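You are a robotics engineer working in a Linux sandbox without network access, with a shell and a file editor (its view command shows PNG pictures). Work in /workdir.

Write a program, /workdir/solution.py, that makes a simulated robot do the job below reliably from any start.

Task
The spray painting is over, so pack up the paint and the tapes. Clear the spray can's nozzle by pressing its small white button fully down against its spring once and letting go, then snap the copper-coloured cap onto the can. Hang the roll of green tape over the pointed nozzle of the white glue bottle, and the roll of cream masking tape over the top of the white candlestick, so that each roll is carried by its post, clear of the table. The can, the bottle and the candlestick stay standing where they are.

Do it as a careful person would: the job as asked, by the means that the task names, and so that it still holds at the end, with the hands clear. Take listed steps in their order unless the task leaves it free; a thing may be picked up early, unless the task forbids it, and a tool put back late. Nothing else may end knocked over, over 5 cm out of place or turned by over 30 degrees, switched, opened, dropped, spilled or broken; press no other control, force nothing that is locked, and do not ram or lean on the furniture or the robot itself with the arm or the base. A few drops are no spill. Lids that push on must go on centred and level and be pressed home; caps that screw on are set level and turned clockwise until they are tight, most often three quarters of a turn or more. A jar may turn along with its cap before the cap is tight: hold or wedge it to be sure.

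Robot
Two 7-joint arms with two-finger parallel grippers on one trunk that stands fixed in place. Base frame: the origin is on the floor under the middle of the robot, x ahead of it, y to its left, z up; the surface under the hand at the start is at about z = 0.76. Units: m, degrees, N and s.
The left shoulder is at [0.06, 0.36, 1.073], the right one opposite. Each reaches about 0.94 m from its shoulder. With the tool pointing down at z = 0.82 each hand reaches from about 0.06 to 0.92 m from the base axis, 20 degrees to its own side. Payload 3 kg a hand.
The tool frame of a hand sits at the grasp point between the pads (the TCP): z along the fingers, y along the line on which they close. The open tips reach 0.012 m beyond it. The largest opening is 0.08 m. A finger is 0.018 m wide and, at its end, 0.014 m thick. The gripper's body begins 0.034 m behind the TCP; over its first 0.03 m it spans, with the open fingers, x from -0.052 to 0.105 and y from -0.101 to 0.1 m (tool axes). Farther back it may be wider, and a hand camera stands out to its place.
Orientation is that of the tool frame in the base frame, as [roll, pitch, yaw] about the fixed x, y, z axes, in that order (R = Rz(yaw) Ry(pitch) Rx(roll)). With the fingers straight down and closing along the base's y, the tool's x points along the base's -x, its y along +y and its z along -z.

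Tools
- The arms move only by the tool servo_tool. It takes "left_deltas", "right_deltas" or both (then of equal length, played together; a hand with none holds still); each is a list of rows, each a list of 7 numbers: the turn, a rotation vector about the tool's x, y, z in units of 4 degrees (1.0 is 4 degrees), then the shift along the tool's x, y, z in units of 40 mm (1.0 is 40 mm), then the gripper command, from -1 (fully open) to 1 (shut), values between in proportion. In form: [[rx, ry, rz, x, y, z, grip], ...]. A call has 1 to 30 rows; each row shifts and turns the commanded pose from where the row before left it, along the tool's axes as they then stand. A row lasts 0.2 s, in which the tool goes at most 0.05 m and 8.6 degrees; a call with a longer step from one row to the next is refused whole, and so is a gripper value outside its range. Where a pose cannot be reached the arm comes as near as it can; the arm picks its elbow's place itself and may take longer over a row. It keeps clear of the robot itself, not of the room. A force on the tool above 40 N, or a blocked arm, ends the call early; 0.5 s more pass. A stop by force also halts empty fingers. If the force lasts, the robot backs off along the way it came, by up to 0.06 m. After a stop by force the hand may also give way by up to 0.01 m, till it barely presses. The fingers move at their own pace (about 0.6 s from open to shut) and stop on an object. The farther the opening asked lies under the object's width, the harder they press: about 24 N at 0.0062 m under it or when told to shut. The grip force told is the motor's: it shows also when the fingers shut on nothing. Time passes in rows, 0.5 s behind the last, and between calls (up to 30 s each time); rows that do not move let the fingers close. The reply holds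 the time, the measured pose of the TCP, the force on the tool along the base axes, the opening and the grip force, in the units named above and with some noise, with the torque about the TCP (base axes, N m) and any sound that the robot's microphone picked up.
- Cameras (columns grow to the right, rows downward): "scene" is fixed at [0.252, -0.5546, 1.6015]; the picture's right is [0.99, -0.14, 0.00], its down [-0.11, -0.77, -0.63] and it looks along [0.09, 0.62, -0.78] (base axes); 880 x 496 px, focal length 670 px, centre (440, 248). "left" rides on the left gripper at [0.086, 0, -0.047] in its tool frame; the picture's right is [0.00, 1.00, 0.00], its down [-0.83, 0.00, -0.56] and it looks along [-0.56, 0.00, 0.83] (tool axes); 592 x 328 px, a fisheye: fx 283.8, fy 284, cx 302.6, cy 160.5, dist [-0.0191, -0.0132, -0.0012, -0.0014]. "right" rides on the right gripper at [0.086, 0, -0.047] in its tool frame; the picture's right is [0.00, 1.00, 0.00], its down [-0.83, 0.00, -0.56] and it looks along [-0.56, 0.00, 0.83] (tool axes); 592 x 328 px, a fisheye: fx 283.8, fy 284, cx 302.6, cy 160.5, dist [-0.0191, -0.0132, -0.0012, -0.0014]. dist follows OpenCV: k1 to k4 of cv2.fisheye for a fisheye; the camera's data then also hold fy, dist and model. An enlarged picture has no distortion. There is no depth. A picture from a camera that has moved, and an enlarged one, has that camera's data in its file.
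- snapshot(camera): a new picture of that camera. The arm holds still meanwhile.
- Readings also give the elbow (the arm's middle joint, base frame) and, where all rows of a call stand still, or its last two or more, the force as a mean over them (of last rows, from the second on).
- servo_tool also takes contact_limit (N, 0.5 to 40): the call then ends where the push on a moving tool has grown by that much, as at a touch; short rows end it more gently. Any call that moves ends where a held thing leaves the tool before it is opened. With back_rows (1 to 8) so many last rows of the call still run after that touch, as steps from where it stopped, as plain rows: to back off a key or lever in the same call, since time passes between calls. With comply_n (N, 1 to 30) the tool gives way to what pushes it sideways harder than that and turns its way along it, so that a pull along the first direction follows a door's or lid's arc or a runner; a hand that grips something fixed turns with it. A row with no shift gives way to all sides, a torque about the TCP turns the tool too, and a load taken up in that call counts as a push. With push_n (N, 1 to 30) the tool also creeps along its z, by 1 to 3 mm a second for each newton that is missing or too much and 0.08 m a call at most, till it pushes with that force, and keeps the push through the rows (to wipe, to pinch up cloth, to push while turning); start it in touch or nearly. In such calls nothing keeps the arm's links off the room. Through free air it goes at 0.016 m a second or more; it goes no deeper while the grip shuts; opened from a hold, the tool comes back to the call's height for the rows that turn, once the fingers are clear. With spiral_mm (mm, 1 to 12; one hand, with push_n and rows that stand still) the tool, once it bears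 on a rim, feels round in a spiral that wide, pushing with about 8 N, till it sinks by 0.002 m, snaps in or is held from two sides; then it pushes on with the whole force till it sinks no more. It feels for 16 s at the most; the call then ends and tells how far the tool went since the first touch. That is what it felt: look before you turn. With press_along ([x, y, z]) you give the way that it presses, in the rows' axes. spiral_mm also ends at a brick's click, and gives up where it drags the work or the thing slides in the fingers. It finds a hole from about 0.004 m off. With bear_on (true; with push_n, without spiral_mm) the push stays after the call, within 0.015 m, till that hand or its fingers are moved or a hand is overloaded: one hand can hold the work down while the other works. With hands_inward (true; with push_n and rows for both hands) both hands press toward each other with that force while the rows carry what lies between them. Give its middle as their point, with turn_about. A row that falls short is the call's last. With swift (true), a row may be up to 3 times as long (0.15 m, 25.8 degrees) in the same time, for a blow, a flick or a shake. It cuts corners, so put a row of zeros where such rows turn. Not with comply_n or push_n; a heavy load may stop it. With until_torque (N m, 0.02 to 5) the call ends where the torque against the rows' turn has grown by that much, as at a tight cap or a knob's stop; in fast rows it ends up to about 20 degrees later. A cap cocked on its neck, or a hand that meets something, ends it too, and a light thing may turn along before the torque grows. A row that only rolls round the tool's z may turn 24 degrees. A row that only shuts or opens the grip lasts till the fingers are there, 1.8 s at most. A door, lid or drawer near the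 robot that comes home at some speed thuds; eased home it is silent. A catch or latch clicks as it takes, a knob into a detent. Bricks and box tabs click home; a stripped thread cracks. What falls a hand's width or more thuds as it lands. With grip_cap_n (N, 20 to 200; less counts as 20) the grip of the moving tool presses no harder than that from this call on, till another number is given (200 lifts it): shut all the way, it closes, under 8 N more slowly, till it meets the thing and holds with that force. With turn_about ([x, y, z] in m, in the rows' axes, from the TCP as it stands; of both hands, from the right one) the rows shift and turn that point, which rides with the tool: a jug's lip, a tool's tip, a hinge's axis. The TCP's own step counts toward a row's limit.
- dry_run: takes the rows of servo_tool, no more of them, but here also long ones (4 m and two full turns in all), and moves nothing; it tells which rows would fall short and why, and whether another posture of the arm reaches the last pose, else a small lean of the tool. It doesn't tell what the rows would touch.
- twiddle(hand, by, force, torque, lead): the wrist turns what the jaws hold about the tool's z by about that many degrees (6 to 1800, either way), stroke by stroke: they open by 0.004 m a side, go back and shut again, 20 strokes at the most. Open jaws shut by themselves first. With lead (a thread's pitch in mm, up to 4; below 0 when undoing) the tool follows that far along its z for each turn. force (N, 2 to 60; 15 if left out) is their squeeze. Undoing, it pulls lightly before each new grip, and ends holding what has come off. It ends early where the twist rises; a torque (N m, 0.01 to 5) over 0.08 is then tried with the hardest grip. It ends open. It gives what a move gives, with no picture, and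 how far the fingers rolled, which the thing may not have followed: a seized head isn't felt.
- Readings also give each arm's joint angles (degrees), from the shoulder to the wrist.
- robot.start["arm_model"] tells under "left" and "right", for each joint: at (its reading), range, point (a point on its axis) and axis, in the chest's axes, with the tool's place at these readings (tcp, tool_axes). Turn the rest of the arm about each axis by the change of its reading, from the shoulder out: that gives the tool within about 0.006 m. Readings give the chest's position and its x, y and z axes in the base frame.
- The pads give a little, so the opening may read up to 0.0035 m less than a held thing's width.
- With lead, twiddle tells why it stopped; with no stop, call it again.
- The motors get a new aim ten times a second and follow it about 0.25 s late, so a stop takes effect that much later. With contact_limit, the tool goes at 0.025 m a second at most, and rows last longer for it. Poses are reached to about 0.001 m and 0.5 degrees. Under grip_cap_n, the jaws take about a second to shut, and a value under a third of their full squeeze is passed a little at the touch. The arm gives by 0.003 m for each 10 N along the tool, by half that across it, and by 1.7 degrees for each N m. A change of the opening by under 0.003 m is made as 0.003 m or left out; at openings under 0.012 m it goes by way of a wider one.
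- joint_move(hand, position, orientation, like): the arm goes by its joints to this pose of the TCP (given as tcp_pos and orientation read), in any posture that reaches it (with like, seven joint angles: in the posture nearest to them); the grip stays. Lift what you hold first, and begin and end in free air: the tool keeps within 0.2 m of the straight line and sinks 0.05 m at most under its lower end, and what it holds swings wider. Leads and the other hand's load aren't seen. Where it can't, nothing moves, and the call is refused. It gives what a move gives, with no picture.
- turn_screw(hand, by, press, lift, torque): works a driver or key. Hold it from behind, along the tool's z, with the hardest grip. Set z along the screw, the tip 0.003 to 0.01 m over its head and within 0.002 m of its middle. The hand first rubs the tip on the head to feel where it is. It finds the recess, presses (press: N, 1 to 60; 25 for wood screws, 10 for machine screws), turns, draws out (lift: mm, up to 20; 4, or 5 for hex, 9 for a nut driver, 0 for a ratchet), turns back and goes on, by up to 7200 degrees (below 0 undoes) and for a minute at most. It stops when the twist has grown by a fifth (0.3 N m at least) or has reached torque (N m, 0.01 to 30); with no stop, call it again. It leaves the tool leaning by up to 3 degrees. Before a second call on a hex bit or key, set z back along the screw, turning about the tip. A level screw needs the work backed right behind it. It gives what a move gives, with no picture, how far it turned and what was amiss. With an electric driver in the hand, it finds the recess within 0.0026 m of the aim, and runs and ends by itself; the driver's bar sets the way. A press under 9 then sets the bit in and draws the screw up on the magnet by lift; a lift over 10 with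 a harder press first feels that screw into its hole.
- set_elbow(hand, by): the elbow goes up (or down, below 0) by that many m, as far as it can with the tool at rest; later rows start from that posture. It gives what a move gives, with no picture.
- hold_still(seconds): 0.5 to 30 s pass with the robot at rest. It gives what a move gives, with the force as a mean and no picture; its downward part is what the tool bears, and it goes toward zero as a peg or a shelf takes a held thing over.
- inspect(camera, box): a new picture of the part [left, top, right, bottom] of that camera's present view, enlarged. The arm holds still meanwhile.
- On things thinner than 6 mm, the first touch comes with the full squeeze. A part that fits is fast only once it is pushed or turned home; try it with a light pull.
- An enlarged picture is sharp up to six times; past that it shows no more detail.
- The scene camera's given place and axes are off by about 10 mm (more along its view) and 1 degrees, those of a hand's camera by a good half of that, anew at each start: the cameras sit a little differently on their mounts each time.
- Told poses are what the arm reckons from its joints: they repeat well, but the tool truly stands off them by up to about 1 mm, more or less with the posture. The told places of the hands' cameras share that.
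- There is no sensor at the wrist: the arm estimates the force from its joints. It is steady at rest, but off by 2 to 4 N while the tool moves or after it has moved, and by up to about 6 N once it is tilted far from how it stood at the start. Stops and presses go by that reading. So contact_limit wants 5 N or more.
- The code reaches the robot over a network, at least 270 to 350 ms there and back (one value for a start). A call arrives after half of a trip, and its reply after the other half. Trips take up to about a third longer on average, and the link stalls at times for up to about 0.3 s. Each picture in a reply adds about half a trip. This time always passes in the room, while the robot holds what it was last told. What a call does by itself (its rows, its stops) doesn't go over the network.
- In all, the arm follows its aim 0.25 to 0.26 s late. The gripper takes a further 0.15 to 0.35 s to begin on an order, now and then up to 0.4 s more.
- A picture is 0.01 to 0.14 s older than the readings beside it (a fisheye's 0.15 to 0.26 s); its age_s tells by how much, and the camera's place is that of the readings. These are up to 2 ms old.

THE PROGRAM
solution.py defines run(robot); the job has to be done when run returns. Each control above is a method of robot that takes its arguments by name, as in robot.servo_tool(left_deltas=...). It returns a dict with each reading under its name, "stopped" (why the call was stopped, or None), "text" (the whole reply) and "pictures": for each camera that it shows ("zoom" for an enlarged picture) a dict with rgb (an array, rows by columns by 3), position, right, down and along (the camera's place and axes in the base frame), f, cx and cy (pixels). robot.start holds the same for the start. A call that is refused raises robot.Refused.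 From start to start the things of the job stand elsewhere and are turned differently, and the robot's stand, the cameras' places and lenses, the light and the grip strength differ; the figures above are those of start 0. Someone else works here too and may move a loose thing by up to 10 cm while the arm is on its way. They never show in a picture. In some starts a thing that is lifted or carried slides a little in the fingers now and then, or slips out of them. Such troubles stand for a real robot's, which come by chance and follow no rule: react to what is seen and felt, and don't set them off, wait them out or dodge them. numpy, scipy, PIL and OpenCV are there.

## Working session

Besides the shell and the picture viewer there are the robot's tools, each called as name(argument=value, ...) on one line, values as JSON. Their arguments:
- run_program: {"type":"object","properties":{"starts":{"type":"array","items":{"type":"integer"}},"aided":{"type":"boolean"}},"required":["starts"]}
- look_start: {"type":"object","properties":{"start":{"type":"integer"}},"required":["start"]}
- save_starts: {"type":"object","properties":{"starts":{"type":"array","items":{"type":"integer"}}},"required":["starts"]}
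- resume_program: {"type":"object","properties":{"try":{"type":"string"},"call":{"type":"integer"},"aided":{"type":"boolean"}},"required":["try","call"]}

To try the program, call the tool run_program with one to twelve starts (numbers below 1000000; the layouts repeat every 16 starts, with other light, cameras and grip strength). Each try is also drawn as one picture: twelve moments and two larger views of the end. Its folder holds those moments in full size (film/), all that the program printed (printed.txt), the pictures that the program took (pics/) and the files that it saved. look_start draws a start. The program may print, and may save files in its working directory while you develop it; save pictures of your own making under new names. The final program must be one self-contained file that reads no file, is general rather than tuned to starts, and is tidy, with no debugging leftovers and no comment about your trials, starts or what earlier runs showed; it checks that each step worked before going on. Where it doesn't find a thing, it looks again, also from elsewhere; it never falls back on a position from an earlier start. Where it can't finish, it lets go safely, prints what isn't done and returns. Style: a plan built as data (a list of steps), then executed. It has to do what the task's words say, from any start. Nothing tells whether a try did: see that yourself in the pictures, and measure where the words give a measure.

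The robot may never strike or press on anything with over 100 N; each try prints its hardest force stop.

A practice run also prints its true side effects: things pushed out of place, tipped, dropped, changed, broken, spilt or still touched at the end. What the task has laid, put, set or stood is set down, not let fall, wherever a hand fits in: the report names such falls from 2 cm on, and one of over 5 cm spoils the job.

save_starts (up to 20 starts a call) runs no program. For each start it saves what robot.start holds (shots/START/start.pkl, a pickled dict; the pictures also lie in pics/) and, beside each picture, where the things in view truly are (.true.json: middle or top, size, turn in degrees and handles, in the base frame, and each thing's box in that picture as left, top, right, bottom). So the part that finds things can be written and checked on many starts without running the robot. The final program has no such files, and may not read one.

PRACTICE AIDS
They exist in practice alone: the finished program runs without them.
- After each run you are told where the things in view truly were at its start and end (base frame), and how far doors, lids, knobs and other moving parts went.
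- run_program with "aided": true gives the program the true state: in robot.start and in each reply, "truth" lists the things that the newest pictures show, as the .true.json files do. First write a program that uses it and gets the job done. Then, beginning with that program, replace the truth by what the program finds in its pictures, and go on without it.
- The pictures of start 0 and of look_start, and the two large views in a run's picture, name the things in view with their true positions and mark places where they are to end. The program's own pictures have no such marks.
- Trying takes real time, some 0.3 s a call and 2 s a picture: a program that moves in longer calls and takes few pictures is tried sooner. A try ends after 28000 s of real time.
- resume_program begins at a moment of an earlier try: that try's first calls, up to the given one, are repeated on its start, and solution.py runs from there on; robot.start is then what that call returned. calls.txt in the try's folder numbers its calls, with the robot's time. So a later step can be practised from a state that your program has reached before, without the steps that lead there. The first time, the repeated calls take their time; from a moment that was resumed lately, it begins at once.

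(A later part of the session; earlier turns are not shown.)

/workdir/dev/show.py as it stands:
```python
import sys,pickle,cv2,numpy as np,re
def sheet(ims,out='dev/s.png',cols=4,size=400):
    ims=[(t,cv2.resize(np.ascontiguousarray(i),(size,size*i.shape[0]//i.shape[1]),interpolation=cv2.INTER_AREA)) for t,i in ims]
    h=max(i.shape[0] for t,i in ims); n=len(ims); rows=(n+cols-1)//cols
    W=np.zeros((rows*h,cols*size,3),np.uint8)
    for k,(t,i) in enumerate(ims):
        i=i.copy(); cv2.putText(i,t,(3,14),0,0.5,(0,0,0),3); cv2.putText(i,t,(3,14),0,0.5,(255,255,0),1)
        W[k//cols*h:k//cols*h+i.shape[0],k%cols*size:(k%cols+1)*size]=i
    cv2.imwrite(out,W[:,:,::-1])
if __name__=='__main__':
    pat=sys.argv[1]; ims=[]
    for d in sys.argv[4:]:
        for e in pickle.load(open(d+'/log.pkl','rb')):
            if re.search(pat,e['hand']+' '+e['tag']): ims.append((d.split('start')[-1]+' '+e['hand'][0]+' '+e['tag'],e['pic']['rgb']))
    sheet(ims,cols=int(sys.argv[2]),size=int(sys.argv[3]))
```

```bash
cd /workdir; sed -n 600,1100p dev/main.py; cat dev/hooks.py dev/faults.py dev/see.py; cp dev/main.py solution.py
```

```text
            stopped = self.play([self.pose.shifted(shift * share) for share in (1 / 3, 2 / 3, 1)])
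            asked += shift
            felt = self.reading("contact_force")[2] - idle
        if not stopped:
            slack = self.pose.p - start - asked
            self.play([self.pose.shifted(slack * share) for share in (1 / 3, 2 / 3, 1)])
        return felt >= force or stopped

    def look(self, point=None, reach=0.055):
        """A view of all that the camera sees, or of what lies within reach of a point."""
        focal, centre = self.lens["f"], np.array([self.lens["cx"], self.lens["cy"]])
        middle, half = centre - (0, 0.11 * focal), 0.6 * focal
        if point is not None:
            x, y, z = sight = (self.pose @ self.mount).local(point)
            off_axis = np.hypot(x, y) + 1e-9
            middle = centre + focal * np.arctan2(off_axis, z) * np.array([x, y]) / off_axis
            half = focal * np.arctan(reach / np.linalg.norm(sight))
        size = np.array(self.lens["rgb"].shape[1::-1])
        box = np.r_[np.clip(middle - half, 0, size - 30), np.clip(middle + half, 30, size)].astype(int)
        picture = self.robot.inspect(camera=self.name, box=box.tolist())["pictures"]["zoom"]
        return View(picture, np.zeros(6) if self.mount_error is None else self.mount_error, self.load is not None)


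# ---------------------------------------------------------------- the job

@dataclass(frozen=True)
class Step:
    text: str
    action: Callable
    post: Thing
    thing: Thing = None     # what goes onto the post
    seat: float = 0         # the height of its middle over the table when it is in place
    play: float = 0         # how much higher than that it may come to rest
    tilts: tuple = ()       # the hand tilts with which it can be put there, the best first
    yaw: float = 0          # the best yaw for the left hand
    peek: float = 0         # how far beside the carried thing's middle the camera looks at the post
    force: float = 0        # the push that takes it home


def level_tilt(grip):
    """The hand tilt at which a thing held with that grip stands upright."""
    return np.degrees(np.arctan2(grip.axis[0], -grip.axis[2]))


def resting_tilt(level):
    """(quarter turns from upright, hand tilt) for putting down a thing that stands upright at that tilt."""
    low, high = TILT_RANGE
    for quarters in (0, 1, -1, 2, -2):
        if low - 10 <= level - 90 * quarters <= high + 10:
            return abs(quarters), np.clip(level - 90 * quarters, low, high)
    return 2, 0


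def suits(step, level):
    return min(step.tilts) - 4 <= level <= max(step.tilts) + 4


def gap(balls, cylinders):
    """The least distance between any ball and any upright cylinder."""
    x, y, radius, top = np.reshape(cylinders, (-1, 4)).T[..., None]
    aside = np.maximum(np.hypot(balls[:, 0] - x, balls[:, 1] - y) - radius, 0)
    return np.min(np.hypot(aside, np.maximum(balls[:, 2] - top, 0)) - balls[:, 3], initial=1)


class Job:
    def __init__(self, robot):
        self.robot = robot
        self.left, self.right = Arm(robot, "left"), Arm(robot, "right")
        self.arm = None         # the arm at work; the other one is parked
        self.views = []         # its latest survey of the table, while that is trusted
        self.seen = set()       # the things found in that survey
        self.where = {}         # the latest pose of each thing
        self.homes = {}         # where each loose thing was first seen
        self.pressed = set()    # the things that have been pressed home

    # ---- finding things

    def use(self, arm):
        if arm is not self.arm:
            self.park(self.left if arm is self.right else self.right)
            self.arm, self.views = arm, []

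    def park(self, arm):
        arm.rise()
        arm.move(arm.mirrored(PARK), strict=False)

    def nearest_first(self, lookouts):
        ends = [np.linalg.norm((aim - self.arm.aim) * (1, 1, 1, 0.005, 0.005)) for aim in (lookouts[0], lookouts[-1])]
        return lookouts if ends[0] <= ends[1] else lookouts[::-1]

    def survey(self):
        """Look over the table from all lookouts and note where the things stand."""
        arm, views = self.arm, []
        arm.rise()
        for aim in self.nearest_first([arm.mirrored(aim) for aim in LOOKOUTS]):
            arm.move(aim, strict=False)
            views.append(arm.look())
        if arm.mount_error is None:
            arm.mount_error = calibrate(views)
        self.views, self.seen = views, set()
        for thing in POSTS + LOOSE:
            guesses = [pose for spot in likely_spots(thing, views) for pose in thing.standing(spot)]
            if thing in POSTS and thing in self.where:
                guesses.append(self.where[thing])
            if guesses and thing is not arm.load:
                match, pose = fit(thing, views, guesses, 0.016, 2, blur=0.0008)
                if match > MIN_EDGES:
                    self.seen.add(thing)
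                    self.where[thing] = pose
                    if thing in LOOSE:
                        self.homes.setdefault(thing, pose.p)

    def find_post(self, post):
        if not self.views:
            self.survey()
        if post not in self.seen:
            raise OutOfRange(f"the {post.name} is not in sight")

    def seat(self, step, above=0.0):
        return self.where[step.post].p * FLAT + UP * (TABLE + step.seat + above)

    def perches(self, step):
        """Poses that the thing may have on its post, from its seat to the post's top."""
        rise = 2 * step.post.half + step.thing.half - step.seat
        return [upright(self.seat(step, above)) for above in np.arange(0, rise + 0.004, 0.006)]

    def find_loose(self, step):
        """Find the step's thing wherever and however it lies, on the table or on its post."""
        thing = step.thing
        choices = [thing.fallen(spot) for spot in likely_spots(thing, self.views)]
        perches = self.perches(step)
        if colour_match(thing, self.views, np.array([[pose.p for pose in perches]])).max() > MIN_COLOUR:
            choices.append(perches)
        fits = [fit(thing, self.views, guesses, 0.02, 5, self.screens(step), 0.0008) for guesses in choices]
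        match, pose = max(fits, key=lambda found: found[0], default=(0, None))
        if match < 0.8 * MIN_EDGES or not self.examine(step, [pose] + thing.fallen(pose.p)):
            raise OutOfRange(f"the {thing.name} is not in sight")

    def screens(self, step):
        return [(step.post, self.where[step.post])]

    def examine(self, step, guesses):
        """Measure the step's thing in enlarged views from three sides. Tells whether it is there."""
        arm, spot = self.arm, guesses[0].p
        posts = [(post, self.where[post]) for post in POSTS if post in self.where]
        rim = spot + step.thing.point(1000 * step.thing.radius, 2000 * step.thing.half, np.arange(8) * np.pi / 4)

        def openness(aim):
            camera = tool(aim) @ arm.mount
            hidden = [post.hides(pose.local(rim), pose.local(camera.p)) for post, pose in posts]
            return np.mean(in_field(camera.local(rim)) & ~np.any(hidden, axis=0))

        def merit(aims):
            sights = [(tool(aim) @ arm.mount).p - spot for aim in aims]
            spread = np.std([sight / np.linalg.norm(sight) for sight in sights], axis=0).sum()
            return spread + sum(map(openness, aims))

        views = []
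        arm.rise()
        for aim in self.nearest_first(max(itertools.combinations(map(arm.mirrored, LOOKOUTS), 3), key=merit)):
            arm.move(aim, strict=False)
            views.append(arm.look(spot, 0.06))
        match, pose = fit(step.thing, views, guesses, 0.012, 5, posts, 0.0007)
        if match > MIN_EDGES:
            self.where[step.thing] = right_way_up(step.thing, pose, views)
        return match > MIN_EDGES

    def glance(self, thing, freedom=2, reach=0.012):
        """Measure a thing anew from where the hand is. Tells whether it is still about where it was."""
        arm, pose = self.arm, self.where[thing]
        screens = [(arm.load, arm.pose @ arm.grip)] if arm.load else []
        view = arm.look(pose.p + UP * max(thing.half - 0.02, 0))
        match, pose = fit(thing, [view], [pose], reach, freedom, screens)
        if match > MIN_EDGES:
            self.where[thing] = pose
        return match > MIN_EDGES

    def measure_grip(self):
        """Measure how the load sits in the fingers."""
        arm = self.arm
        held = arm.pose @ arm.grip
        pitches = [Rotation.from_rotvec(arm.pose.R[:, 1] * angle, degrees=True).as_matrix() for angle in range(-21, 22, 7)]
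        guesses = [Pose(held.p - UP * sag, pitch @ held.R) for sag in (-0.004, 0, 0.004, 0.008) for pitch in pitches]
        match, pose = fit(arm.load, [arm.look(held.p)], guesses, 0.01, 5)
        if match < MIN_EDGES:
            raise Setback(f"the {arm.load.name} does not sit in the fingers as it should")
        arm.grip = arm.pose.inverse() @ pose

    # ---- choosing routes

    def best_route(self, options, apart_from, room=0.03):
        """The best of the options (cost, route) that the arm can follow clear of all things but those named."""
        cylinders = [cylinder for thing, pose in self.where.items() if thing not in apart_from
                     for cylinder in thing.cylinders(pose)]
        best_cost, best = np.inf, None
        for cost, route in sorted(options, key=lambda option: option[0]):
            if cost < best_cost:
                cost += self.route_cost(route, cylinders, room)
                if cost < best_cost:
                    best_cost, best = cost, route
        if best is None:
            raise OutOfRange(f"the {self.arm.name} arm has no clear way")
        return best

    def route_cost(self, route, cylinders, room):
        """0 for a route far from joint limits, things and the unknown surroundings; infinite if it is blocked."""
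        arm, cost = self.arm, 0
        joints = np.radians(arm.reading("joint angles"))
        middle = np.mean([self.where[post].p for post in POSTS if post in self.where], axis=0) - (0.08, 0, 0)
        for start, end in zip([arm.aim] + route, route):
            for aim in aims_between(start, end, 0.04, 15):
                joints = arm.chain.follow(tool(aim), joints)
                if joints is None:
                    return np.inf
                balls = arm.chain.balls(joints)
                if arm.load:
                    rim = (tool(aim) @ arm.grip).carry(arm.load.point(1000 * arm.load.radius, np.array([[0], [2000 * arm.load.half]]), np.arange(12) * np.pi / 6))
                    balls = np.vstack([balls, np.c_[rim.reshape(-1, 3), np.zeros(24)]])
                margin, clearance = arm.chain.margin(joints), gap(balls, cylinders)
                if margin < 2 or clearance < 0.002:
                    return np.inf
                low = balls[balls[:, 2] - balls[:, 3] < TABLE + 0.16]
                stray = np.linalg.norm((low[:, :2] - middle[:2]) / (0.3, 0.55), axis=1).max(initial=0)
                cost = max(cost, 1 - margin / 15, 1 - clearance / room, 2 * (stray - 1))
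        return cost

    def yaw_cost(self, step, yaw):
        return 0.002 * abs(self.arm.side * yaw - step.yaw)

    def holding_at(self, middle, yaw, tilt):
        """The aim that brings the middle of the load to a point."""
        return np.r_[middle - tool((0, 0, 0, yaw, tilt)).carry(self.arm.grip.p), yaw, tilt]

    # ---- handling things

    def grasp_aim(self, thing, yaw, tilt):
        """The aim that puts the pads on the thing's middle, or as near to it as the table allows."""
        middle = self.where[thing].p
        lowest = TABLE + 0.003 - tool((0, 0, 0, yaw, tilt)).carry(HAND_CORNERS)[:, 2].min()
        above = max(0.006, lowest - middle[2])
        return np.r_[middle + UP * above - ahead(yaw) * 0.55 * above * np.tan(np.radians(tilt)), yaw, tilt]

    def grasp_options(self, step):
        """Grasps across the thing's diameter; those cost more after which it has to be put down and taken anew."""
        thing, pose = step.thing, self.where[step.thing]
        yaws = self.arm.yaws
        if 8 < pose.lean < 172:
            square = np.degrees(np.arctan2(pose.axis[1], pose.axis[0])) + np.arange(-360, 361, 180)
            yaws = np.r_[yaws, square[(square > yaws.min() - 15) & (square < yaws.max() + 15)]]
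        for yaw, tilt in itertools.product(yaws, {*step.tilts, *TILT_RANGE, 0, 28}):
            aim = self.grasp_aim(thing, yaw, tilt)
            for way in (pose,) if thing.cupped else (pose, pose.turned("x", 180)):
                grip = tool(aim).inverse() @ way
                level = level_tilt(grip)
                cost = abs(level - step.tilts[0]) / 100 if suits(step, level) else 1.5 * (1 + resting_tilt(level)[0])
                if abs(grip.axis[1]) < 0.2:
                    yield cost + 2 * abs(grip.axis[1]) + self.yaw_cost(step, yaw), [at_height(aim, TRAVEL), aim]

    def pick(self, step):
        arm, thing = self.arm, step.thing
        over, aim = self.best_route(self.grasp_options(step), [thing])
        arm.set_opening(min(OPEN, 2 * thing.radius + 0.026))
        arm.move(over, at_height(aim, aim[2] + 0.065))
        if not self.glance(thing):
            raise Setback(f"the {thing.name} is no longer where it was seen")
        aim = self.grasp_aim(thing, *aim[3:])
        arm.move(at_height(aim, aim[2] + 0.04))
        if arm.lower(aim) and arm.aim[2] > aim[2] + 0.003:
            raise Setback(f"the fingers met something above the {thing.name}")
        pose = self.where[thing]
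        if not self.glance(thing, 3, 0.006):
            raise Setback(f"the {thing.name} is not between the fingers")
        arm.set_opening(0)
        if not arm.holds(thing):
            raise Setback(f"the fingers did not get hold of the {thing.name}")
        grips = [arm.pose.inverse() @ way for way in ((pose,) if thing.cupped else (pose, pose.turned("x", 180)))]
        grip = min(grips, key=lambda grip: abs(level_tilt(grip) - np.mean(TILT_RANGE)))
        arm.load, arm.grip = thing, Pose(grip.p * (1, 0, 1), grip.R)

    def release(self):
        arm = self.arm
        self.where[arm.load] = arm.pose @ arm.grip
        arm.set_opening(min(OPEN, 2 * arm.load.radius + 0.026))
        arm.move(drawn_back(arm.aim), strict=False)
        arm.rise()

    def put_down(self):
        """Set the load on a free spot of the table, as near to upright as the hand can turn it."""
        arm, thing = self.arm, self.arm.load
        _, tilt = resting_tilt(level_tilt(arm.grip))
        depth = thing.depth((tool((0, 0, 0, 0, tilt)) @ arm.grip).lean)
        here, options = arm.aim, []
        for spot, yaw, height in itertools.product([self.where[thing].p, *self.homes.values()], [here[3], *arm.yaws], (TABLE + 0.07, TRAVEL)):
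            aim = self.holding_at(spot * FLAT + UP * (TABLE + depth - 0.004), yaw, tilt)
            cost = np.linalg.norm(aim[:2] - here[:2]) + 0.001 * abs(yaw - here[3]) + height - TABLE
            options.append((cost, [at_height(here, max(height, here[2])), at_height(aim, height), aim, drawn_back(aim)]))
        lifted, over, aim, _ = self.best_route(options, [thing], room=0.05)
        arm.move(lifted, over, at_height(aim, aim[2] + 0.025))
        arm.lower(aim)
        self.release()

    def peek_aim(self, step, yaw, tilt):
        """The aim over the post from which the camera sees its top through the load's hole or past its rim."""
        arm, post = self.arm, self.where[step.post]
        top = post.p + UP * step.post.half
        aim = self.holding_at(top + UP * (HOVER + step.thing.half), yaw, tilt)
        camera = tool(aim) @ arm.mount
        window = tool(aim).carry(arm.grip.p) - camera.R[:, 1] * step.peek
        sight = window - camera.p
        seen = camera.p + sight * (top[2] - 0.012 - camera.p[2]) / sight[2]
        return aim + np.r_[(top - seen) * FLAT, 0, 0]

    def carry_to_post(self, step):
        """Carry the load, no higher than needed, to where the camera sees both it and the post."""
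        arm = self.arm
        tilt = np.clip(level_tilt(arm.grip), min(step.tilts), max(step.tilts))
        here, options = arm.aim, []
        for yaw in arm.yaws:
            peek, seated = self.peek_aim(step, yaw, tilt), self.holding_at(self.seat(step), yaw, tilt)
            for height in (peek[2], TRAVEL):
                options.append((self.yaw_cost(step, yaw) + height - peek[2],
                                [at_height(here, height), at_height(peek, height), peek,
                                 at_height(seated, peek[2]), seated, drawn_back(seated)]))
        arm.move(*self.best_route(options, [step.thing, step.post])[:3])

    def lower_onto_post(self, step):
        """Bring the load down over the post. Tells whether it came down to its seat."""
        arm = self.arm
        yaw, tilt = arm.aim[3], np.clip(level_tilt(arm.grip), min(step.tilts), max(step.tilts))
        seated = self.holding_at(self.seat(step), yaw, tilt)
        start = arm.aim[2]
        arm.move(at_height(seated, start))
        arm.move(at_height(seated, start - HOVER + 0.006))
        touched = arm.lower(at_height(seated, seated[2] + 0.012)) or arm.lower(at_height(seated, seated[2] - 0.004))
        if touched and arm.aim[2] > seated[2] + step.play:
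            arm.move(at_height(arm.aim, start))
            return False
        return True

    def deliver(self, step):
        """Put the load onto its post, or down on the table if it is not held in a way that allows that."""
        arm = self.arm
        for _ in range(4):
            if not suits(step, level_tilt(arm.grip)):
                break
            self.carry_to_post(step)
            self.measure_grip()
            if not self.glance(step.post, 3):
                self.views = []
                self.find_post(step.post)
            elif suits(step, level_tilt(arm.grip)) and self.lower_onto_post(step):
                arm.heard = ""
                if step.force and arm.press(step.force, 0.01) and "snap" in arm.heard:
                    self.pressed.add(step.thing)
                self.release()
                return
        raise Setback(f"the {step.thing.name} has to be taken anew")

    def press_top(self, step, thing, force):
        """Press on the top of a thing with the closed fingertips, and let go."""
        arm = self.arm

        def touching(yaw, above):
            return np.r_[self.where[thing].p + UP * (thing.half + FINGERTIP + above), yaw, 0]

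        routes = [(self.yaw_cost(step, yaw), [at_height(touching(yaw, 0), TRAVEL), touching(yaw, 0)]) for yaw in arm.yaws]
        over, _ = self.best_route(routes, [thing, step.post])
        arm.set_opening(0)
        arm.move(over)
        if not self.glance(thing, 3):
            raise Setback(f"the {thing.name} is no longer where it was seen")
        arm.move(touching(over[3], 0.03))
        if arm.lower(touching(over[3], 0.004)):
            raise Setback(f"the fingers met something above the {thing.name}")
        arm.heard = ""
        bottomed = arm.press(force, 0.013)
        if bottomed or "click" in arm.heard:
            self.pressed.add(thing)
        arm.rise()
        arm.set_opening(OPEN)
        if thing not in self.pressed:
            raise Setback(f"the fingers missed the top of the {thing.name}")

    def on_post(self, step):
        """Whether the thing, as last measured, is in place on its post."""
        pose = self.where[step.thing]
        offset = pose.p - self.seat(step)
        if step.thing.cupped:
            return np.hypot(*offset[:2]) < 0.012 and abs(offset[2]) < 0.006 and pose.lean < 10
        over_post = pose.p[2] < TABLE + 2 * step.post.half - 0.005
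        return np.hypot(*offset[:2]) < 0.014 and offset[2] > -0.012 and over_post and pose.lean < 40

    # ---- the actions of the plan

    def press_button(self, step):
        self.find_post(step.post)
        if step.post not in self.pressed:
            self.press_top(step, step.post, step.force)

    def put_on(self, step):
        self.find_post(step.post)
        self.find_loose(step)
        if not self.on_post(step):
            self.pick(step)
            self.deliver(step)
            if not (self.examine(step, self.perches(step)) and self.on_post(step)):
                raise Setback(f"the {step.thing.name} is not on the {step.post.name}")
        if step.force and step.thing not in self.pressed:
            self.press_top(step, step.thing, step.force + 6)

    # ---- carrying out a step

    def let_go(self):
        """Leave the hand empty, open and clear of everything."""
        arm = self.arm
        for act in (lambda: arm.load and self.put_down(), lambda: arm.load or arm.set_opening(OPEN), arm.rise):
            try:
                act()
            except (Setback, self.robot.Refused) as trouble:
                print(f"  while letting go: {trouble}")

    def perform(self, step):
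        """Try the step until it is done. Tells whether it is."""
        arm = self.left if step.post in self.where and self.where[step.post].p[1] > 0 and step.post is not CAN else self.right
        for _ in range(ATTEMPTS):
            try:
                self.use(arm)
                step.action(self, step)
                return True
            except (Setback, self.robot.Refused) as trouble:
                print(f"{step.text}: {trouble}")
                self.let_go()
                self.views = []
                if isinstance(trouble, OutOfRange):
                    arm = self.left if arm is self.right else self.right
        return False


PLAN = [
    Step("press the spray can's button", Job.press_button, CAN, force=29),
    Step("snap the cap onto the can", Job.put_on, CAN, CAP, seat=0.175, play=0.005, tilts=(0, -8, 20, 45, 56), peek=0.045, force=24),
    Step("hang the green tape on the glue bottle", Job.put_on, BOTTLE, GREEN_ROLL, seat=0.130, play=0.009, tilts=(45, 35, 55), yaw=75, peek=0.056),
    Step("hang the masking tape on the candlestick", Job.put_on, CANDLESTICK, CREAM_ROLL, seat=0.0375, play=0.009, tilts=(55, 52), yaw=75),
]


def run(robot):
    job = Job(robot)
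    undone = list(itertools.dropwhile(job.perform, PLAN))
    job.park(job.arm)
    for step in undone:
        print(f"Not done: {step.text}")
    if not undone:
        print("All done.")


# ======== development harness (not part of the final program) ========
import pickle as _pk, contextlib as _cl, traceback as _tb, time as _time
_LOG=[]; _T={}; _S={'t':0}
_NAMES={'spray can':'copper spray can','glue bottle':'glue bottle','candlestick':'white candlestick','copper cap':'spray can cap','green tape':'insulating tape','masking tape':'masking tape'}
np.set_printoptions(precision=1,suppress=True,linewidth=200)
def _caller(n=2):
    import sys
    f=sys._getframe(n); names=[]
    while f and len(names)<2:
        c=f.f_code.co_name
        if not c.startswith(('_','<')) and c not in('look','play'): names.append(c)
        f=f.f_back
    return '/'.join(names[::-1])
class _Spy:
    def __init__(s,r): s._r=r
    def __getattr__(s,k): return getattr(s._r,k)
    def inspect(s,**k):
        r=s._r.inspect(**k); _T.clear()
        for t in r.get('truth',[]): _T[t['name']]=t
        _LOG.append(dict(tag='%d '%len(_LOG)+_caller(),hand=k['camera'],pic=r['pictures']['zoom'],truth=r.get('truth',[]),box=k['box'],fits=[]))
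        return r
    def servo_tool(s,**k):
        r=s._r.servo_tool(**k); h='left' if 'left_deltas' in k else 'right'; _S['t']=r['t']; _S['n']=_S.get('n',0)+1
        heard=[l for l in r['text'].splitlines() if l.startswith('heard')]
        c=_caller()
        if r['stopped'] or heard or 'press' in c.split('/')[-1] or 'lower' in c or 'set_opening' in c:
            print('   %.1f %s %s'%(r['t'],h[0],c),r[h+'_tcp_pos'],'F',r[h+'_contact_force'],'w',r[h+'_grip_width'],r[h+'_gripper_force'],(r['stopped'] or '')[:75],*heard)
        return r
_fit=fit
def fit(thing,views,guesses,reach,freedom,screens=(),blur=0.0004):
    t0=_time.process_time(); m,p=_fit(thing,views,guesses,reach,freedom,screens,blur)
    t=_T.get(_NAMES[thing.name]); s=''
    if t: s='err %s tilt %s'%((p.p-np.array([*t['centre'][:2],np.mean(t['foot_top_z'])]))*1000,t.get('tilt'))
    print('  %.0f #%d %s %s: %.2f at %s lean %.0f %s (%.1fs)'%(_S['t'],len(_LOG)-1,_caller(),thing.name,m,p.p*1000,p.lean,s,_time.process_time()-t0))
    for v in views:
        for e in _LOG:
            if e['pic']['rgb'] is v.rgb: e['fits'].append((thing.name,p.p,p.R,m)); e['camera']=(v.camera.p,v.camera.R)
    return m,p
_cal=calibrate
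def calibrate(views):
    e=_cal(views); print('  calibrate',e[:3]*1000,np.round(np.degrees(e[3:]),2).tolist()); return e
_hol=hollowness
def hollowness(*a):
    h=_hol(*a); print('   hollow %.2f axis %s'%(h,a[1].axis)); return h
_br=Job.best_route
def _best_route(self,*a,**k):
    t0=_time.process_time(); a=(list(a[0]),)+a[1:]; r=_br(self,*a,**k)
    cyl=[c for t,p in self.where.items() if t not in a[1] for c in t.cylinders(p)]
    print('  route',_caller(),self.arm.name,'yaw %.0f tilt %.0f z %.3f'%(r[-1][3],r[-1][4],r[0][2]),'cost %.2f+%.2f'%([c for c,x in a[0] if x is r][0],self.route_cost(r,cyl,k.get('room',.03))),'q',np.round(self.arm.reading('joint angles')),'(%.1fs)'%(_time.process_time()-t0)); return r
Job.best_route=_best_route
_run=run
def run(robot):
    import sys; out=sys.stdout
    class Tee:
        def write(s,x):
            f.write(x)
            if x.strip() and not x.startswith(' ') and s.new: out.write(x+'\n')
            s.new=x.endswith('\n')
        def flush(s): pass
        new=True
    try:
        with open('dbg.txt','w') as f, _cl.redirect_stdout(Tee()):
            try: _run(_Spy(robot))
            except Exception: print(_tb.format_exc())
    finally: _pk.dump(_LOG,open('log.pkl','wb'))

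# ---- harness only: let the load go once per thing somewhere on the carry
_DROPPED=set(); _mv=Arm.move
def _move(self,*route,**k):
    if self.load and self.load.name in FAULTS and self.load not in _DROPPED and _caller().endswith('carry_to_post'):
        _DROPPED.add(self.load)
        rng=np.random.default_rng(int(abs(self.robot.start['right_tcp_pos'][0])*1e4+len(_DROPPED)+self.lens['f']*10))
        aims=[a for s,e in zip((self.aim,)+route,route) for a in aims_between(s,e,0.03,7)]
        n=int(rng.integers(min(4,len(aims)-1),len(aims)))
        self.play([tool(a) for a in aims[:n]]); print('INJECT drop',self.load.name,'at',np.round(self.aim[:3]*1000))
        self.opening=OPEN; self.play([tool(a) for a in aims[n:n+2]])
    return _mv(self,*route,**k)
Arm.move=_move
_perf=Job.perform
def _perform(self,step):
    if not _perf(self,step): print('FAILED',step.text)
    return True
Job.perform=_perform
import sys,pickle,re,cv2,numpy as np
sys.path.insert(0,'dev')
import main as M
from show import sheet
TH={t.name:t for t in M.POSTS+M.LOOSE}
def view(e):
    v=M.View(e['pic'],np.zeros(6),False)
    if 'camera' in e: v.camera=M.Pose(*e['camera'])
    return v
def overlay(e,fits=None):
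    v=view(e); img=v.rgb.copy()
    for n,p,R,m in e['fits'] if fits is None else fits:
        if m<0.15: continue
        pose=M.Pose(p,R); P,_=TH[n].edges(pose.local(v.camera.p))
        for u in v.pixels(pose.carry(P)):
            if abs(u).max()<2000: cv2.circle(img,tuple(np.round(u*8).astype(int).tolist()),10,(255,0,0) if m>0.25 else (0,0,255),-1,cv2.LINE_AA,3)
    return img
if __name__=='__main__':
    ims=[]
    for d in sys.argv[4:]:
        for e in pickle.load(open(d+'/log.pkl','rb')):
            t=e['tag']+' '+' '.join(sorted({f[0] for f in e['fits']}))
            if re.search(sys.argv[1],t): ims.append((d.split('start')[-1]+' #'+e['tag'].split('/')[0].split()[0]+' '+e['tag'].split('/')[-1]+' '+' '.join('%.2f'%f[3] for f in e['fits'][-2:]),overlay(e)))
    sheet(ims,cols=int(sys.argv[2]),size=int(sys.argv[3]))
```

```bash
cd /workdir; ls runs/010_start20; cut -c1-210 runs/010_start20/dbg.txt | head -150
```

```text
calls.txt
dbg.txt
film
film.png
log.pkl
pics
printed.txt
solution.py
  calibrate [-1.3 -0.2  3.9] [-0.67, -0.47, 0.24]
  22 #6 find_post/survey spray can: 0.48 at [542.3 -21.5 850.5] lean 0 err [-1.7  0.5  8.5] tilt 0 (0.7s)
  22 #6 find_post/survey glue bottle: 0.46 at [ 619.2 -144.3  847.5] lean 0 err [-1.8  0.7  0. ] tilt 0 (0.2s)
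  22 #6 find_post/survey candlestick: 0.48 at [578.9  98.  813. ] lean 0 err [-2.1 -1.   0. ] tilt 0 (0.6s)
  22 #6 find_post/survey copper cap: 0.43 at [398.4 -10.  777. ] lean 0  (0.1s)
  22 #6 find_post/survey green tape: 0.55 at [ 494.6 -207.6  769.5] lean 0 err [-1.4  0.4 -0. ] tilt 0 (0.2s)
  22 #6 find_post/survey masking tape: 0.66 at [487.3 230.9 772. ] lean 0 err [-1.7 -0.1  0. ] tilt 0 (0.1s)
  route press_button/press_top right yaw -0 tilt 0 z 1.020 cost 0.00+0.00 q [  8. -26. -12. 138.  34.  64.  87.] (0.0s)
   33.5 r press_top/set_opening [0.5001, -0.3098, 1.1491] F [-0.8, -1.3, -2.1] w 0.0 30.7 
  38 #7 press_top/glance spray can: 0.78 at [541.9 -21.9 849.9] lean 0 err [-2.1  0.1  7.9] tilt 0 (0.1s)
   42.0 r press_top/lower [0.5417, -0.0223, 0.9568] F [0.6, -0.9, -0.5] w 0.0 30.6 
   43.5 r press_top/press [0.5417, -0.0223, 0.9532] F [-0.4, -0.5, 2.3] w 0.0 30.5 
   45.1 r press_top/press [0.5423, -0.0218, 0.9518] F [-1.1, -1.2, 8.7] w 0.0 30.0  heard: click
   46.7 r press_top/press [0.5423, -0.0216, 0.9503] F [-2.9, -2.1, 15.8] w 0.0 30.4 
   48.2 r press_top/press [0.5421, -0.022, 0.9501] F [-1.9, -2.7, 22.5] w 0.0 29.9 
   49.6 r press_top/press [0.5422, -0.0218, 0.9501] F [-2.2, -3.4, 28.7] w 0.0 30.1 
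   51.1 r press_top/press [0.5423, -0.0216, 0.9529] F [-1.3, -2.4, 5.4] w 0.0 30.3 
   54.2 r press_top/set_opening [0.5422, -0.0216, 1.0167] F [0.0, 1.2, -1.2] w 0.0799 0.1 
  54 #7 put_on/find_loose copper cap: 0.43 at [398.4  -9.7 776.5] lean 3 err [-1.6  0.3 -0.5] tilt 0 (0.8s)
  54 #7 put_on/find_loose copper cap: 0.15 at [ 641.3 -273.8  773.6] lean 3 err [ 241.3 -263.8   -3.4] tilt 0 (0.7s)
  65 #10 find_loose/examine copper cap: 0.58 at [398.   -9.8 776.6] lean 1  (0.8s)
   hollow -2.07 axis [ 0. -0.  1.]
   hollow 0.00 axis [-0.  0. -1.]
  route put_on/pick right yaw -0 tilt 0 z 1.020 cost 0.01+0.00 q [ 15. -19.  -2. 122.   4.  99.  13.] (0.0s)
   67.7 r pick/set_opening [0.4205, -0.2599, 1.1697] F [-1.2, 0.1, -1.0] w 0.0678 0.0 
  71 #11 pick/glance copper cap: 0.43 at [398.1 -10.4 776.6] lean 1 err [-1.9 -0.4 -0.4] tilt 0 (0.1s)
   76.0 r pick/lower [0.3984, -0.0109, 0.7824] F [-1.1, -0.2, -0.2] w 0.0678 0.0 
  76 #12 pick/glance copper cap: 0.48 at [402.6 -10.  775.4] lean 1 err [ 2.6  0.  -1.6] tilt 0 (0.1s)
   78.8 r pick/set_opening [0.398, -0.0107, 0.7821] F [-0.9, -0.3, -0.4] w 0.0421 41.7 
  route deliver/carry_to_post right yaw -0 tilt -1 z 0.983 cost 0.00+0.00 q [ 30.  24.  13. 138. -18.  19.  58.] (0.0s)
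   80.5 r deliver/carry_to_post [0.3981, -0.0109, 0.892] F [-0.6, 2.5, -1.6] w 0.0 11.4 stopped in row 4 (right hand): the held thing left the tool; the commanded 
snap the cap onto the can: the copper cap is no longer in the fingers
   82.3 r let_go/set_opening [0.3979, -0.0108, 0.8922] F [-1.2, 2.4, -1.4] w 0.0794 0.0 
  104 #19 find_post/survey spray can: 0.46 at [542.4 -21.2 849.9] lean 0  (0.7s)
  104 #19 find_post/survey glue bottle: 0.44 at [ 619.3 -144.3  847.5] lean 0  (0.3s)
  104 #19 find_post/survey candlestick: 0.44 at [579.  98. 813.] lean 0  (0.7s)
  104 #19 find_post/survey copper cap: 0.34 at [ 399.7 -103.2  777. ] lean 0  (0.1s)
  104 #19 find_post/survey green tape: 0.55 at [ 494.5 -207.6  769.5] lean 0  (0.1s)
  104 #19 find_post/survey masking tape: 0.64 at [487.3 230.9 772. ] lean 0  (0.1s)
  104 #19 put_on/find_loose copper cap: 0.37 at [ 399.2 -102.5  774.7] lean 2  (0.7s)
  104 #19 put_on/find_loose copper cap: 0.14 at [ 641.6 -274.1  776.8] lean 1  (0.6s)
  122 #22 find_loose/examine copper cap: 0.40 at [ 400.8 -102.3  776.7] lean 4  (0.7s)
   hollow 2.65 axis [-0.1 -0.   1. ]
   hollow 0.00 axis [ 0.1  0.  -1. ]
  route put_on/pick right yaw 90 tilt -33 z 1.020 cost 3.30+0.06 q [51. 11. -1. 96. 15. 75. 81.] (0.3s)
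   125.1 r pick/set_opening [0.4211, 0.1407, 1.1302] F [-0.7, 1.0, -0.6] w 0.0675 0.1 
  131 #23 pick/glance copper cap: 0.23 at [ 399.6 -104.2  776.7] lean 176  (0.1s)
snap the cap onto the can: the copper cap is no longer where it was seen
   133.0 r let_go/set_opening [0.4012, -0.1051, 0.8481] F [0.1, 0.1, 0.2] w 0.0794 0.0 
  157 #30 find_post/survey spray can: 0.48 at [542.3 -21.3 850.5] lean 0  (0.6s)
  157 #30 find_post/survey glue bottle: 0.46 at [ 619.3 -144.3  847.5] lean 0  (0.3s)
  157 #30 find_post/survey candlestick: 0.46 at [578.5  98.2 813. ] lean 0  (0.6s)
  157 #30 find_post/survey copper cap: 0.34 at [ 399.6 -102.8  777. ] lean 0  (0.1s)
  157 #30 find_post/survey green tape: 0.54 at [ 494.6 -207.6  769.5] lean 0  (0.2s)
  157 #30 find_post/survey masking tape: 0.66 at [487.2 230.8 772. ] lean 0  (0.1s)
  157 #30 put_on/find_loose copper cap: 0.38 at [ 399.7 -102.4  775.3] lean 3  (0.8s)
  157 #30 put_on/find_loose copper cap: 0.14 at [ 641.1 -274.2  776.5] lean 1  (0.7s)
  157 #30 put_on/find_loose copper cap: 0.24 at [289.  304.6 782.6] lean 91  (0.3s)
  176 #33 find_loose/examine copper cap: 0.40 at [ 401.9 -102.7  776.3] lean 5  (0.8s)
   hollow 2.64 axis [ 0.1 -0.1  1. ]
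   hollow 0.00 axis [-0.1  0.1 -1. ]
  route put_on/pick right yaw 90 tilt -33 z 1.020 cost 3.31+0.15 q [ 66.  12. -17.  96.  18.  75.  79.] (0.3s)
   179.0 r pick/set_opening [0.4211, 0.1411, 1.1302] F [-0.1, -0.2, 0.6] w 0.0675 0.0 
  185 #34 pick/glance copper cap: 0.22 at [ 402.8 -106.5  776.3] lean 175  (0.1s)
snap the cap onto the can: the copper cap is no longer where it was seen
   187.1 r let_go/set_opening [0.4011, -0.1043, 0.847] F [1.9, 0.0, -1.5] w 0.0794 0.0 
  210 #41 find_post/survey spray can: 0.47 at [542.3 -21.2 850.5] lean 0  (0.6s)
  210 #41 find_post/survey glue bottle: 0.43 at [ 619.2 -144.2  847.5] lean 0  (0.3s)
  210 #41 find_post/survey candlestick: 0.46 at [578.8  98.6 813. ] lean 0  (0.5s)
  210 #41 find_post/survey copper cap: 0.34 at [ 399.8 -103.3  777. ] lean 0  (0.1s)
  210 #41 find_post/survey green tape: 0.54 at [ 494.4 -207.4  769.5] lean 0  (0.2s)
  210 #41 find_post/survey masking tape: 0.63 at [487.4 231.  772. ] lean 0  (0.0s)
  210 #41 put_on/find_loose copper cap: 0.37 at [ 399.2 -102.7  775. ] lean 2  (0.7s)
  210 #41 put_on/find_loose copper cap: 0.15 at [ 641.  -273.7  776.7] lean 1  (0.6s)
  210 #41 put_on/find_loose copper cap: 0.24 at [289.2 304.6 782.4] lean 91  (0.4s)
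  229 #44 find_loose/examine copper cap: 0.36 at [ 401.  -102.2  777.5] lean 5  (0.8s)
   hollow 2.65 axis [-0.1  0.   1. ]
   hollow 0.00 axis [ 0.1 -0.  -1. ]
  route put_on/pick right yaw 90 tilt -33 z 1.020 cost 3.35+0.01 q [ 87.  15. -42.  95.  24.  78.  75.] (0.3s)
   232.3 r pick/set_opening [0.4215, 0.1412, 1.1299] F [1.0, -1.1, -0.7] w 0.0675 0.1 
  238 #45 pick/glance copper cap: 0.24 at [ 399.8 -108.   777.5] lean 175  (0.1s)
snap the cap onto the can: the copper cap is no longer where it was seen
   240.5 r let_go/set_opening [0.4021, -0.1056, 0.849] F [2.4, -0.6, -2.4] w 0.0794 0.1 
  265 #52 find_post/survey spray can: 0.48 at [542.2 -21.4 850.5] lean 0  (0.6s)
  265 #52 find_post/survey glue bottle: 0.47 at [ 619.1 -144.3  847.5] lean 0  (0.3s)
  265 #52 find_post/survey candlestick: 0.48 at [578.4  98.2 813. ] lean 0  (0.5s)
  265 #52 find_post/survey copper cap: 0.35 at [ 399.4 -102.7  777. ] lean 0  (0.1s)
  265 #52 find_post/survey green tape: 0.55 at [ 494.3 -207.5  769.5] lean 0  (0.2s)
  265 #52 find_post/survey masking tape: 0.66 at [487.2 230.9 772. ] lean 0  (0.1s)
  265 #52 put_on/find_loose copper cap: 0.38 at [ 399.2 -102.3  775.5] lean 2  (0.8s)
  265 #52 put_on/find_loose copper cap: 0.15 at [ 640.7 -274.   777.2] lean 1  (0.7s)
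  265 #52 put_on/find_loose copper cap: 0.25 at [289.8 303.8 786.8] lean 91  (0.4s)
  284 #55 find_loose/examine copper cap: 0.40 at [ 402.  -102.3  776.2] lean 5  (0.8s)
   hollow 2.64 axis [ 0.1 -0.1  1. ]
   hollow 0.00 axis [-0.1  0.1 -1. ]
  route put_on/pick right yaw -60 tilt -33 z 1.020 cost 3.16+0.07 q [109.  27. -72.  94.  39.  83.  66.] (0.1s)
   287.3 r pick/set_opening [0.4219, 0.1399, 1.129] F [0.6, 0.0, -0.7] w 0.0675 0.0 
  291 #56 pick/glance copper cap: 0.35 at [ 402.4 -103.3  776.2] lean 175  (0.1s)
   295.5 r pick/lower [0.4011, -0.1005, 0.7825] F [-1.3, 0.2, -0.2] w 0.0675 0.1 
  296 #57 pick/glance copper cap: 0.29 at [ 404.1 -105.8  776.2] lean 175  (0.1s)
   298.3 r pick/set_opening [0.401, -0.1005, 0.7825] F [-1.3, 0.2, -0.2] w 0.0408 41.8 
snap the cap onto the can: the copper cap has to be taken anew
  route let_go/put_down right yaw -90 tilt 52 z 0.830 cost 0.11+0.68 q [120.  55. -61. 141.  37.  34.  89.] (1.4s)
   306.3 r put_down/lower [0.404, -0.1121, 0.7851] F [1.6, -0.9, -0.2] w 0.0408 41.9 stopped in row 7 (right hand): the force on the tool changed by as much as 
   307.9 r release/set_opening [0.404, -0.112, 0.7851] F [1.6, -0.4, -0.7] w 0.0678 0.1 
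   312.6 r let_go/set_opening [0.4046, -0.1588, 1.0199] F [0.4, 0.2, -1.4] w 0.0799 0.1 
  332 #64 find_post/survey spray can: 0.48 at [542.5 -21.5 850.5] lean 0 err [-1.5  0.5  8.5] tilt 0 (0.6s)
  332 #64 find_post/survey glue bottle: 0.45 at [ 619.2 -144.4  847.5] lean 0 err [-1.8  0.6  0. ] tilt 0 (0.2s)
  332 #64 find_post/survey candlestick: 0.47 at [578.9  98.1 813. ] lean 0 err [-2.1 -0.9  0. ] tilt 0 (0.5s)
  332 #64 find_post/survey copper cap: 0.20 at [ 407.2 -109.6  777. ] lean 0 err [ 3.2 -0.6 -4. ] tilt 90 (0.1s)
  332 #64 find_post/survey green tape: 0.54 at [ 494.5 -207.5  769.5] lean 0 err [-1.5  0.5 -0. ] tilt 0 (0.1s)
  332 #64 find_post/survey masking tape: 0.65 at [487.6 230.9 772. ] lean 0 err [-1.4 -0.1  0. ] tilt 0 (0.1s)
  332 #64 put_on/find_loose copper cap: 0.31 at [ 403.1 -108.2  780.2] lean 88 err [-0.9  0.8 -0.8] tilt 90 (0.7s)
  332 #64 put_on/find_loose copper cap: 0.15 at [ 640.9 -273.8  777.5] lean 0 err [ 236.9 -164.8   -3.5] tilt 90 (0.7s)
  332 #64 put_on/find_loose copper cap: 0.22 at [288.9 306.1 781. ] lean 91 err [-115.1  415.1    0. ] tilt 90 (0.3s)
  348 #67 find_loose/examine copper cap: 0.52 at [ 403.2 -108.5  780.2] lean 88 err [-0.8  0.5 -0.8] tilt 90 (0.7s)
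   hollow -0.75 axis [-0.  1.  0.]
   hollow -0.12 axis [ 0. -1. -0.]
  route put_on/pick right yaw -89 tilt 45 z 1.020 cost 3.18+0.00 q [ 70.  12. -22.  96.  19.  76.  78.] (0.1s)
   350.4 r pick/set_opening [0.4208, 0.14, 1.1282] F [-0.2, 0.0, -0.6] w 0.0678 0.1 
  354 #68 pick/glance copper cap: 0.40 at [ 403.3 -107.9  780.2] lean 88 err [-0.7  1.1 -0.8] tilt 90 (0.1s)
   359.1 r pick/lower [0.4036, -0.1106, 0.7862] F [-0.1, 0.4, -1.8] w 0.0678 0.0 
  359 #69 pick/glance copper cap: 0.36 at [ 402.9 -107.9  780.2] lean 88 err [-1.1  1.1 -0.8] tilt 90 (0.1s)
   361.8 r pick/set_opening [0.4035, -0.1106, 0.7862] F [0.0, 0.5, -1.6] w 0.0408 41.6 
snap the cap onto the can: the copper cap has to be taken anew
  route let_go/put_down right yaw -120 tilt 43 z 0.830 cost 0.20+0.02 q [ 72.  26. -43. 148. 107.  56.  24.] (0.2s)
   367.0 r put_down/lower [0.3977, -0.0127, 0.7865] F [0.9, -1.0, -0.9] w 0.0408 42.4 stopped in row 7 (right hand): the force on the tool changed by as much as 
   368.5 r release/set_opening [0.3977, -0.0126, 0.7865] F [0.9, -0.6, -1.5] w 0.0678 0.0 
   373.1 r let_go/set_opening [0.3768, -0.047, 1.0196] F [-0.3, -2.4, -0.6] w 0.0797 0.2 
  385 #76 find_post/survey spray can: 0.48 at [541.9 -21.5 850.5] lean 0 err [-2.1  0.5  8.5] tilt 0 (0.9s)
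  385 #76 find_post/survey glue bottle: 0.52 at [ 618.4 -143.9  847.5] lean 0 err [-2.6  1.1  0. ] tilt 0 (0.3s)
  385 #76 find_post/survey candlestick: 0.66 at [576.8  96.7 813. ] lean 0 err [-4.2 -2.3  0. ] tilt 0 (0.7s)
  385 #76 find_post/survey copper cap: 0.25 at [401.2 -11.1 777. ] lean 0 err [ 1.2  2.9 -4. ] tilt 90 (0.1s)
  385 #76 find_post/survey green tape: 0.59 at [ 493.9 -207.4  769.5] lean 0 err [-2.1  0.6 -0. ] tilt 0 (0.1s)
  385 #76 find_post/survey masking tape: 0.69 at [486.3 230.3 772. ] lean 0 err [-2.7 -0.7  0. ] tilt 0 (0.2s)
  385 #76 put_on/find_loose copper cap: 0.40 at [399.3 -14.2 781.2] lean 90 err [-0.7 -0.2  0.2] tilt 90 (0.7s)
  385 #76 put_on/find_loose copper cap: 0.40 at [399.3 -14.1 780.9] lean 90 err [-0.7 -0.1 -0.1] tilt 90 (0.7s)
  385 #76 put_on/find_loose copper cap: 0.00 at [551.7   4.  783.5] lean 22 err [151.7  18.    2.5] tilt 90 (0.4s)
  398 #79 find_loose/examine copper cap: 0.55 at [397.8 -12.1 778. ] lean 90 err [-2.2  1.9 -3. ] tilt 90 (0.7s)
   hollow 0.00 axis [0.5 0.9 0. ]
   hollow 0.00 axis [-0.5 -0.9 -0. ]
snap the cap onto the can: the right arm has no clear way
   400.7 r let_go/set_opening [0.4314, -0.1522, 1.0697] F [1.4, -0.9, -1.9] w 0.0797 0.1 
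   414.2 l survey/move [0.4424, -0.1177, 1.1367] F [2.4, 0.1, 2.0] w 0.0799 0.1 stopped in row 8 (right hand): the force on the tool passed its limit at 52
snap the cap onto the can: the arm was stopped on its way
   415.4 l let_go/set_opening [0.443, -0.1176, 1.1365] F [2.3, -0.3, 1.0] w 0.0799 0.0 
FAILED snap the cap onto the can
  431 #89 find_post/survey spray can: 0.46 at [542.1 -21.4 850.5] lean 0 err [-1.9  0.6  8.5] tilt 0 (0.9s)
  431 #89 find_post/survey glue bottle: 0.52 at [ 618.5 -143.9  847.5] lean 0 err [-2.5  1.1  0. ] tilt 0 (0.4s)
  431 #89 find_post/survey candlestick: 0.64 at [576.9  96.7 813. ] lean 0 err [-4.1 -2.3  0. ] tilt 0 (0.7s)
```

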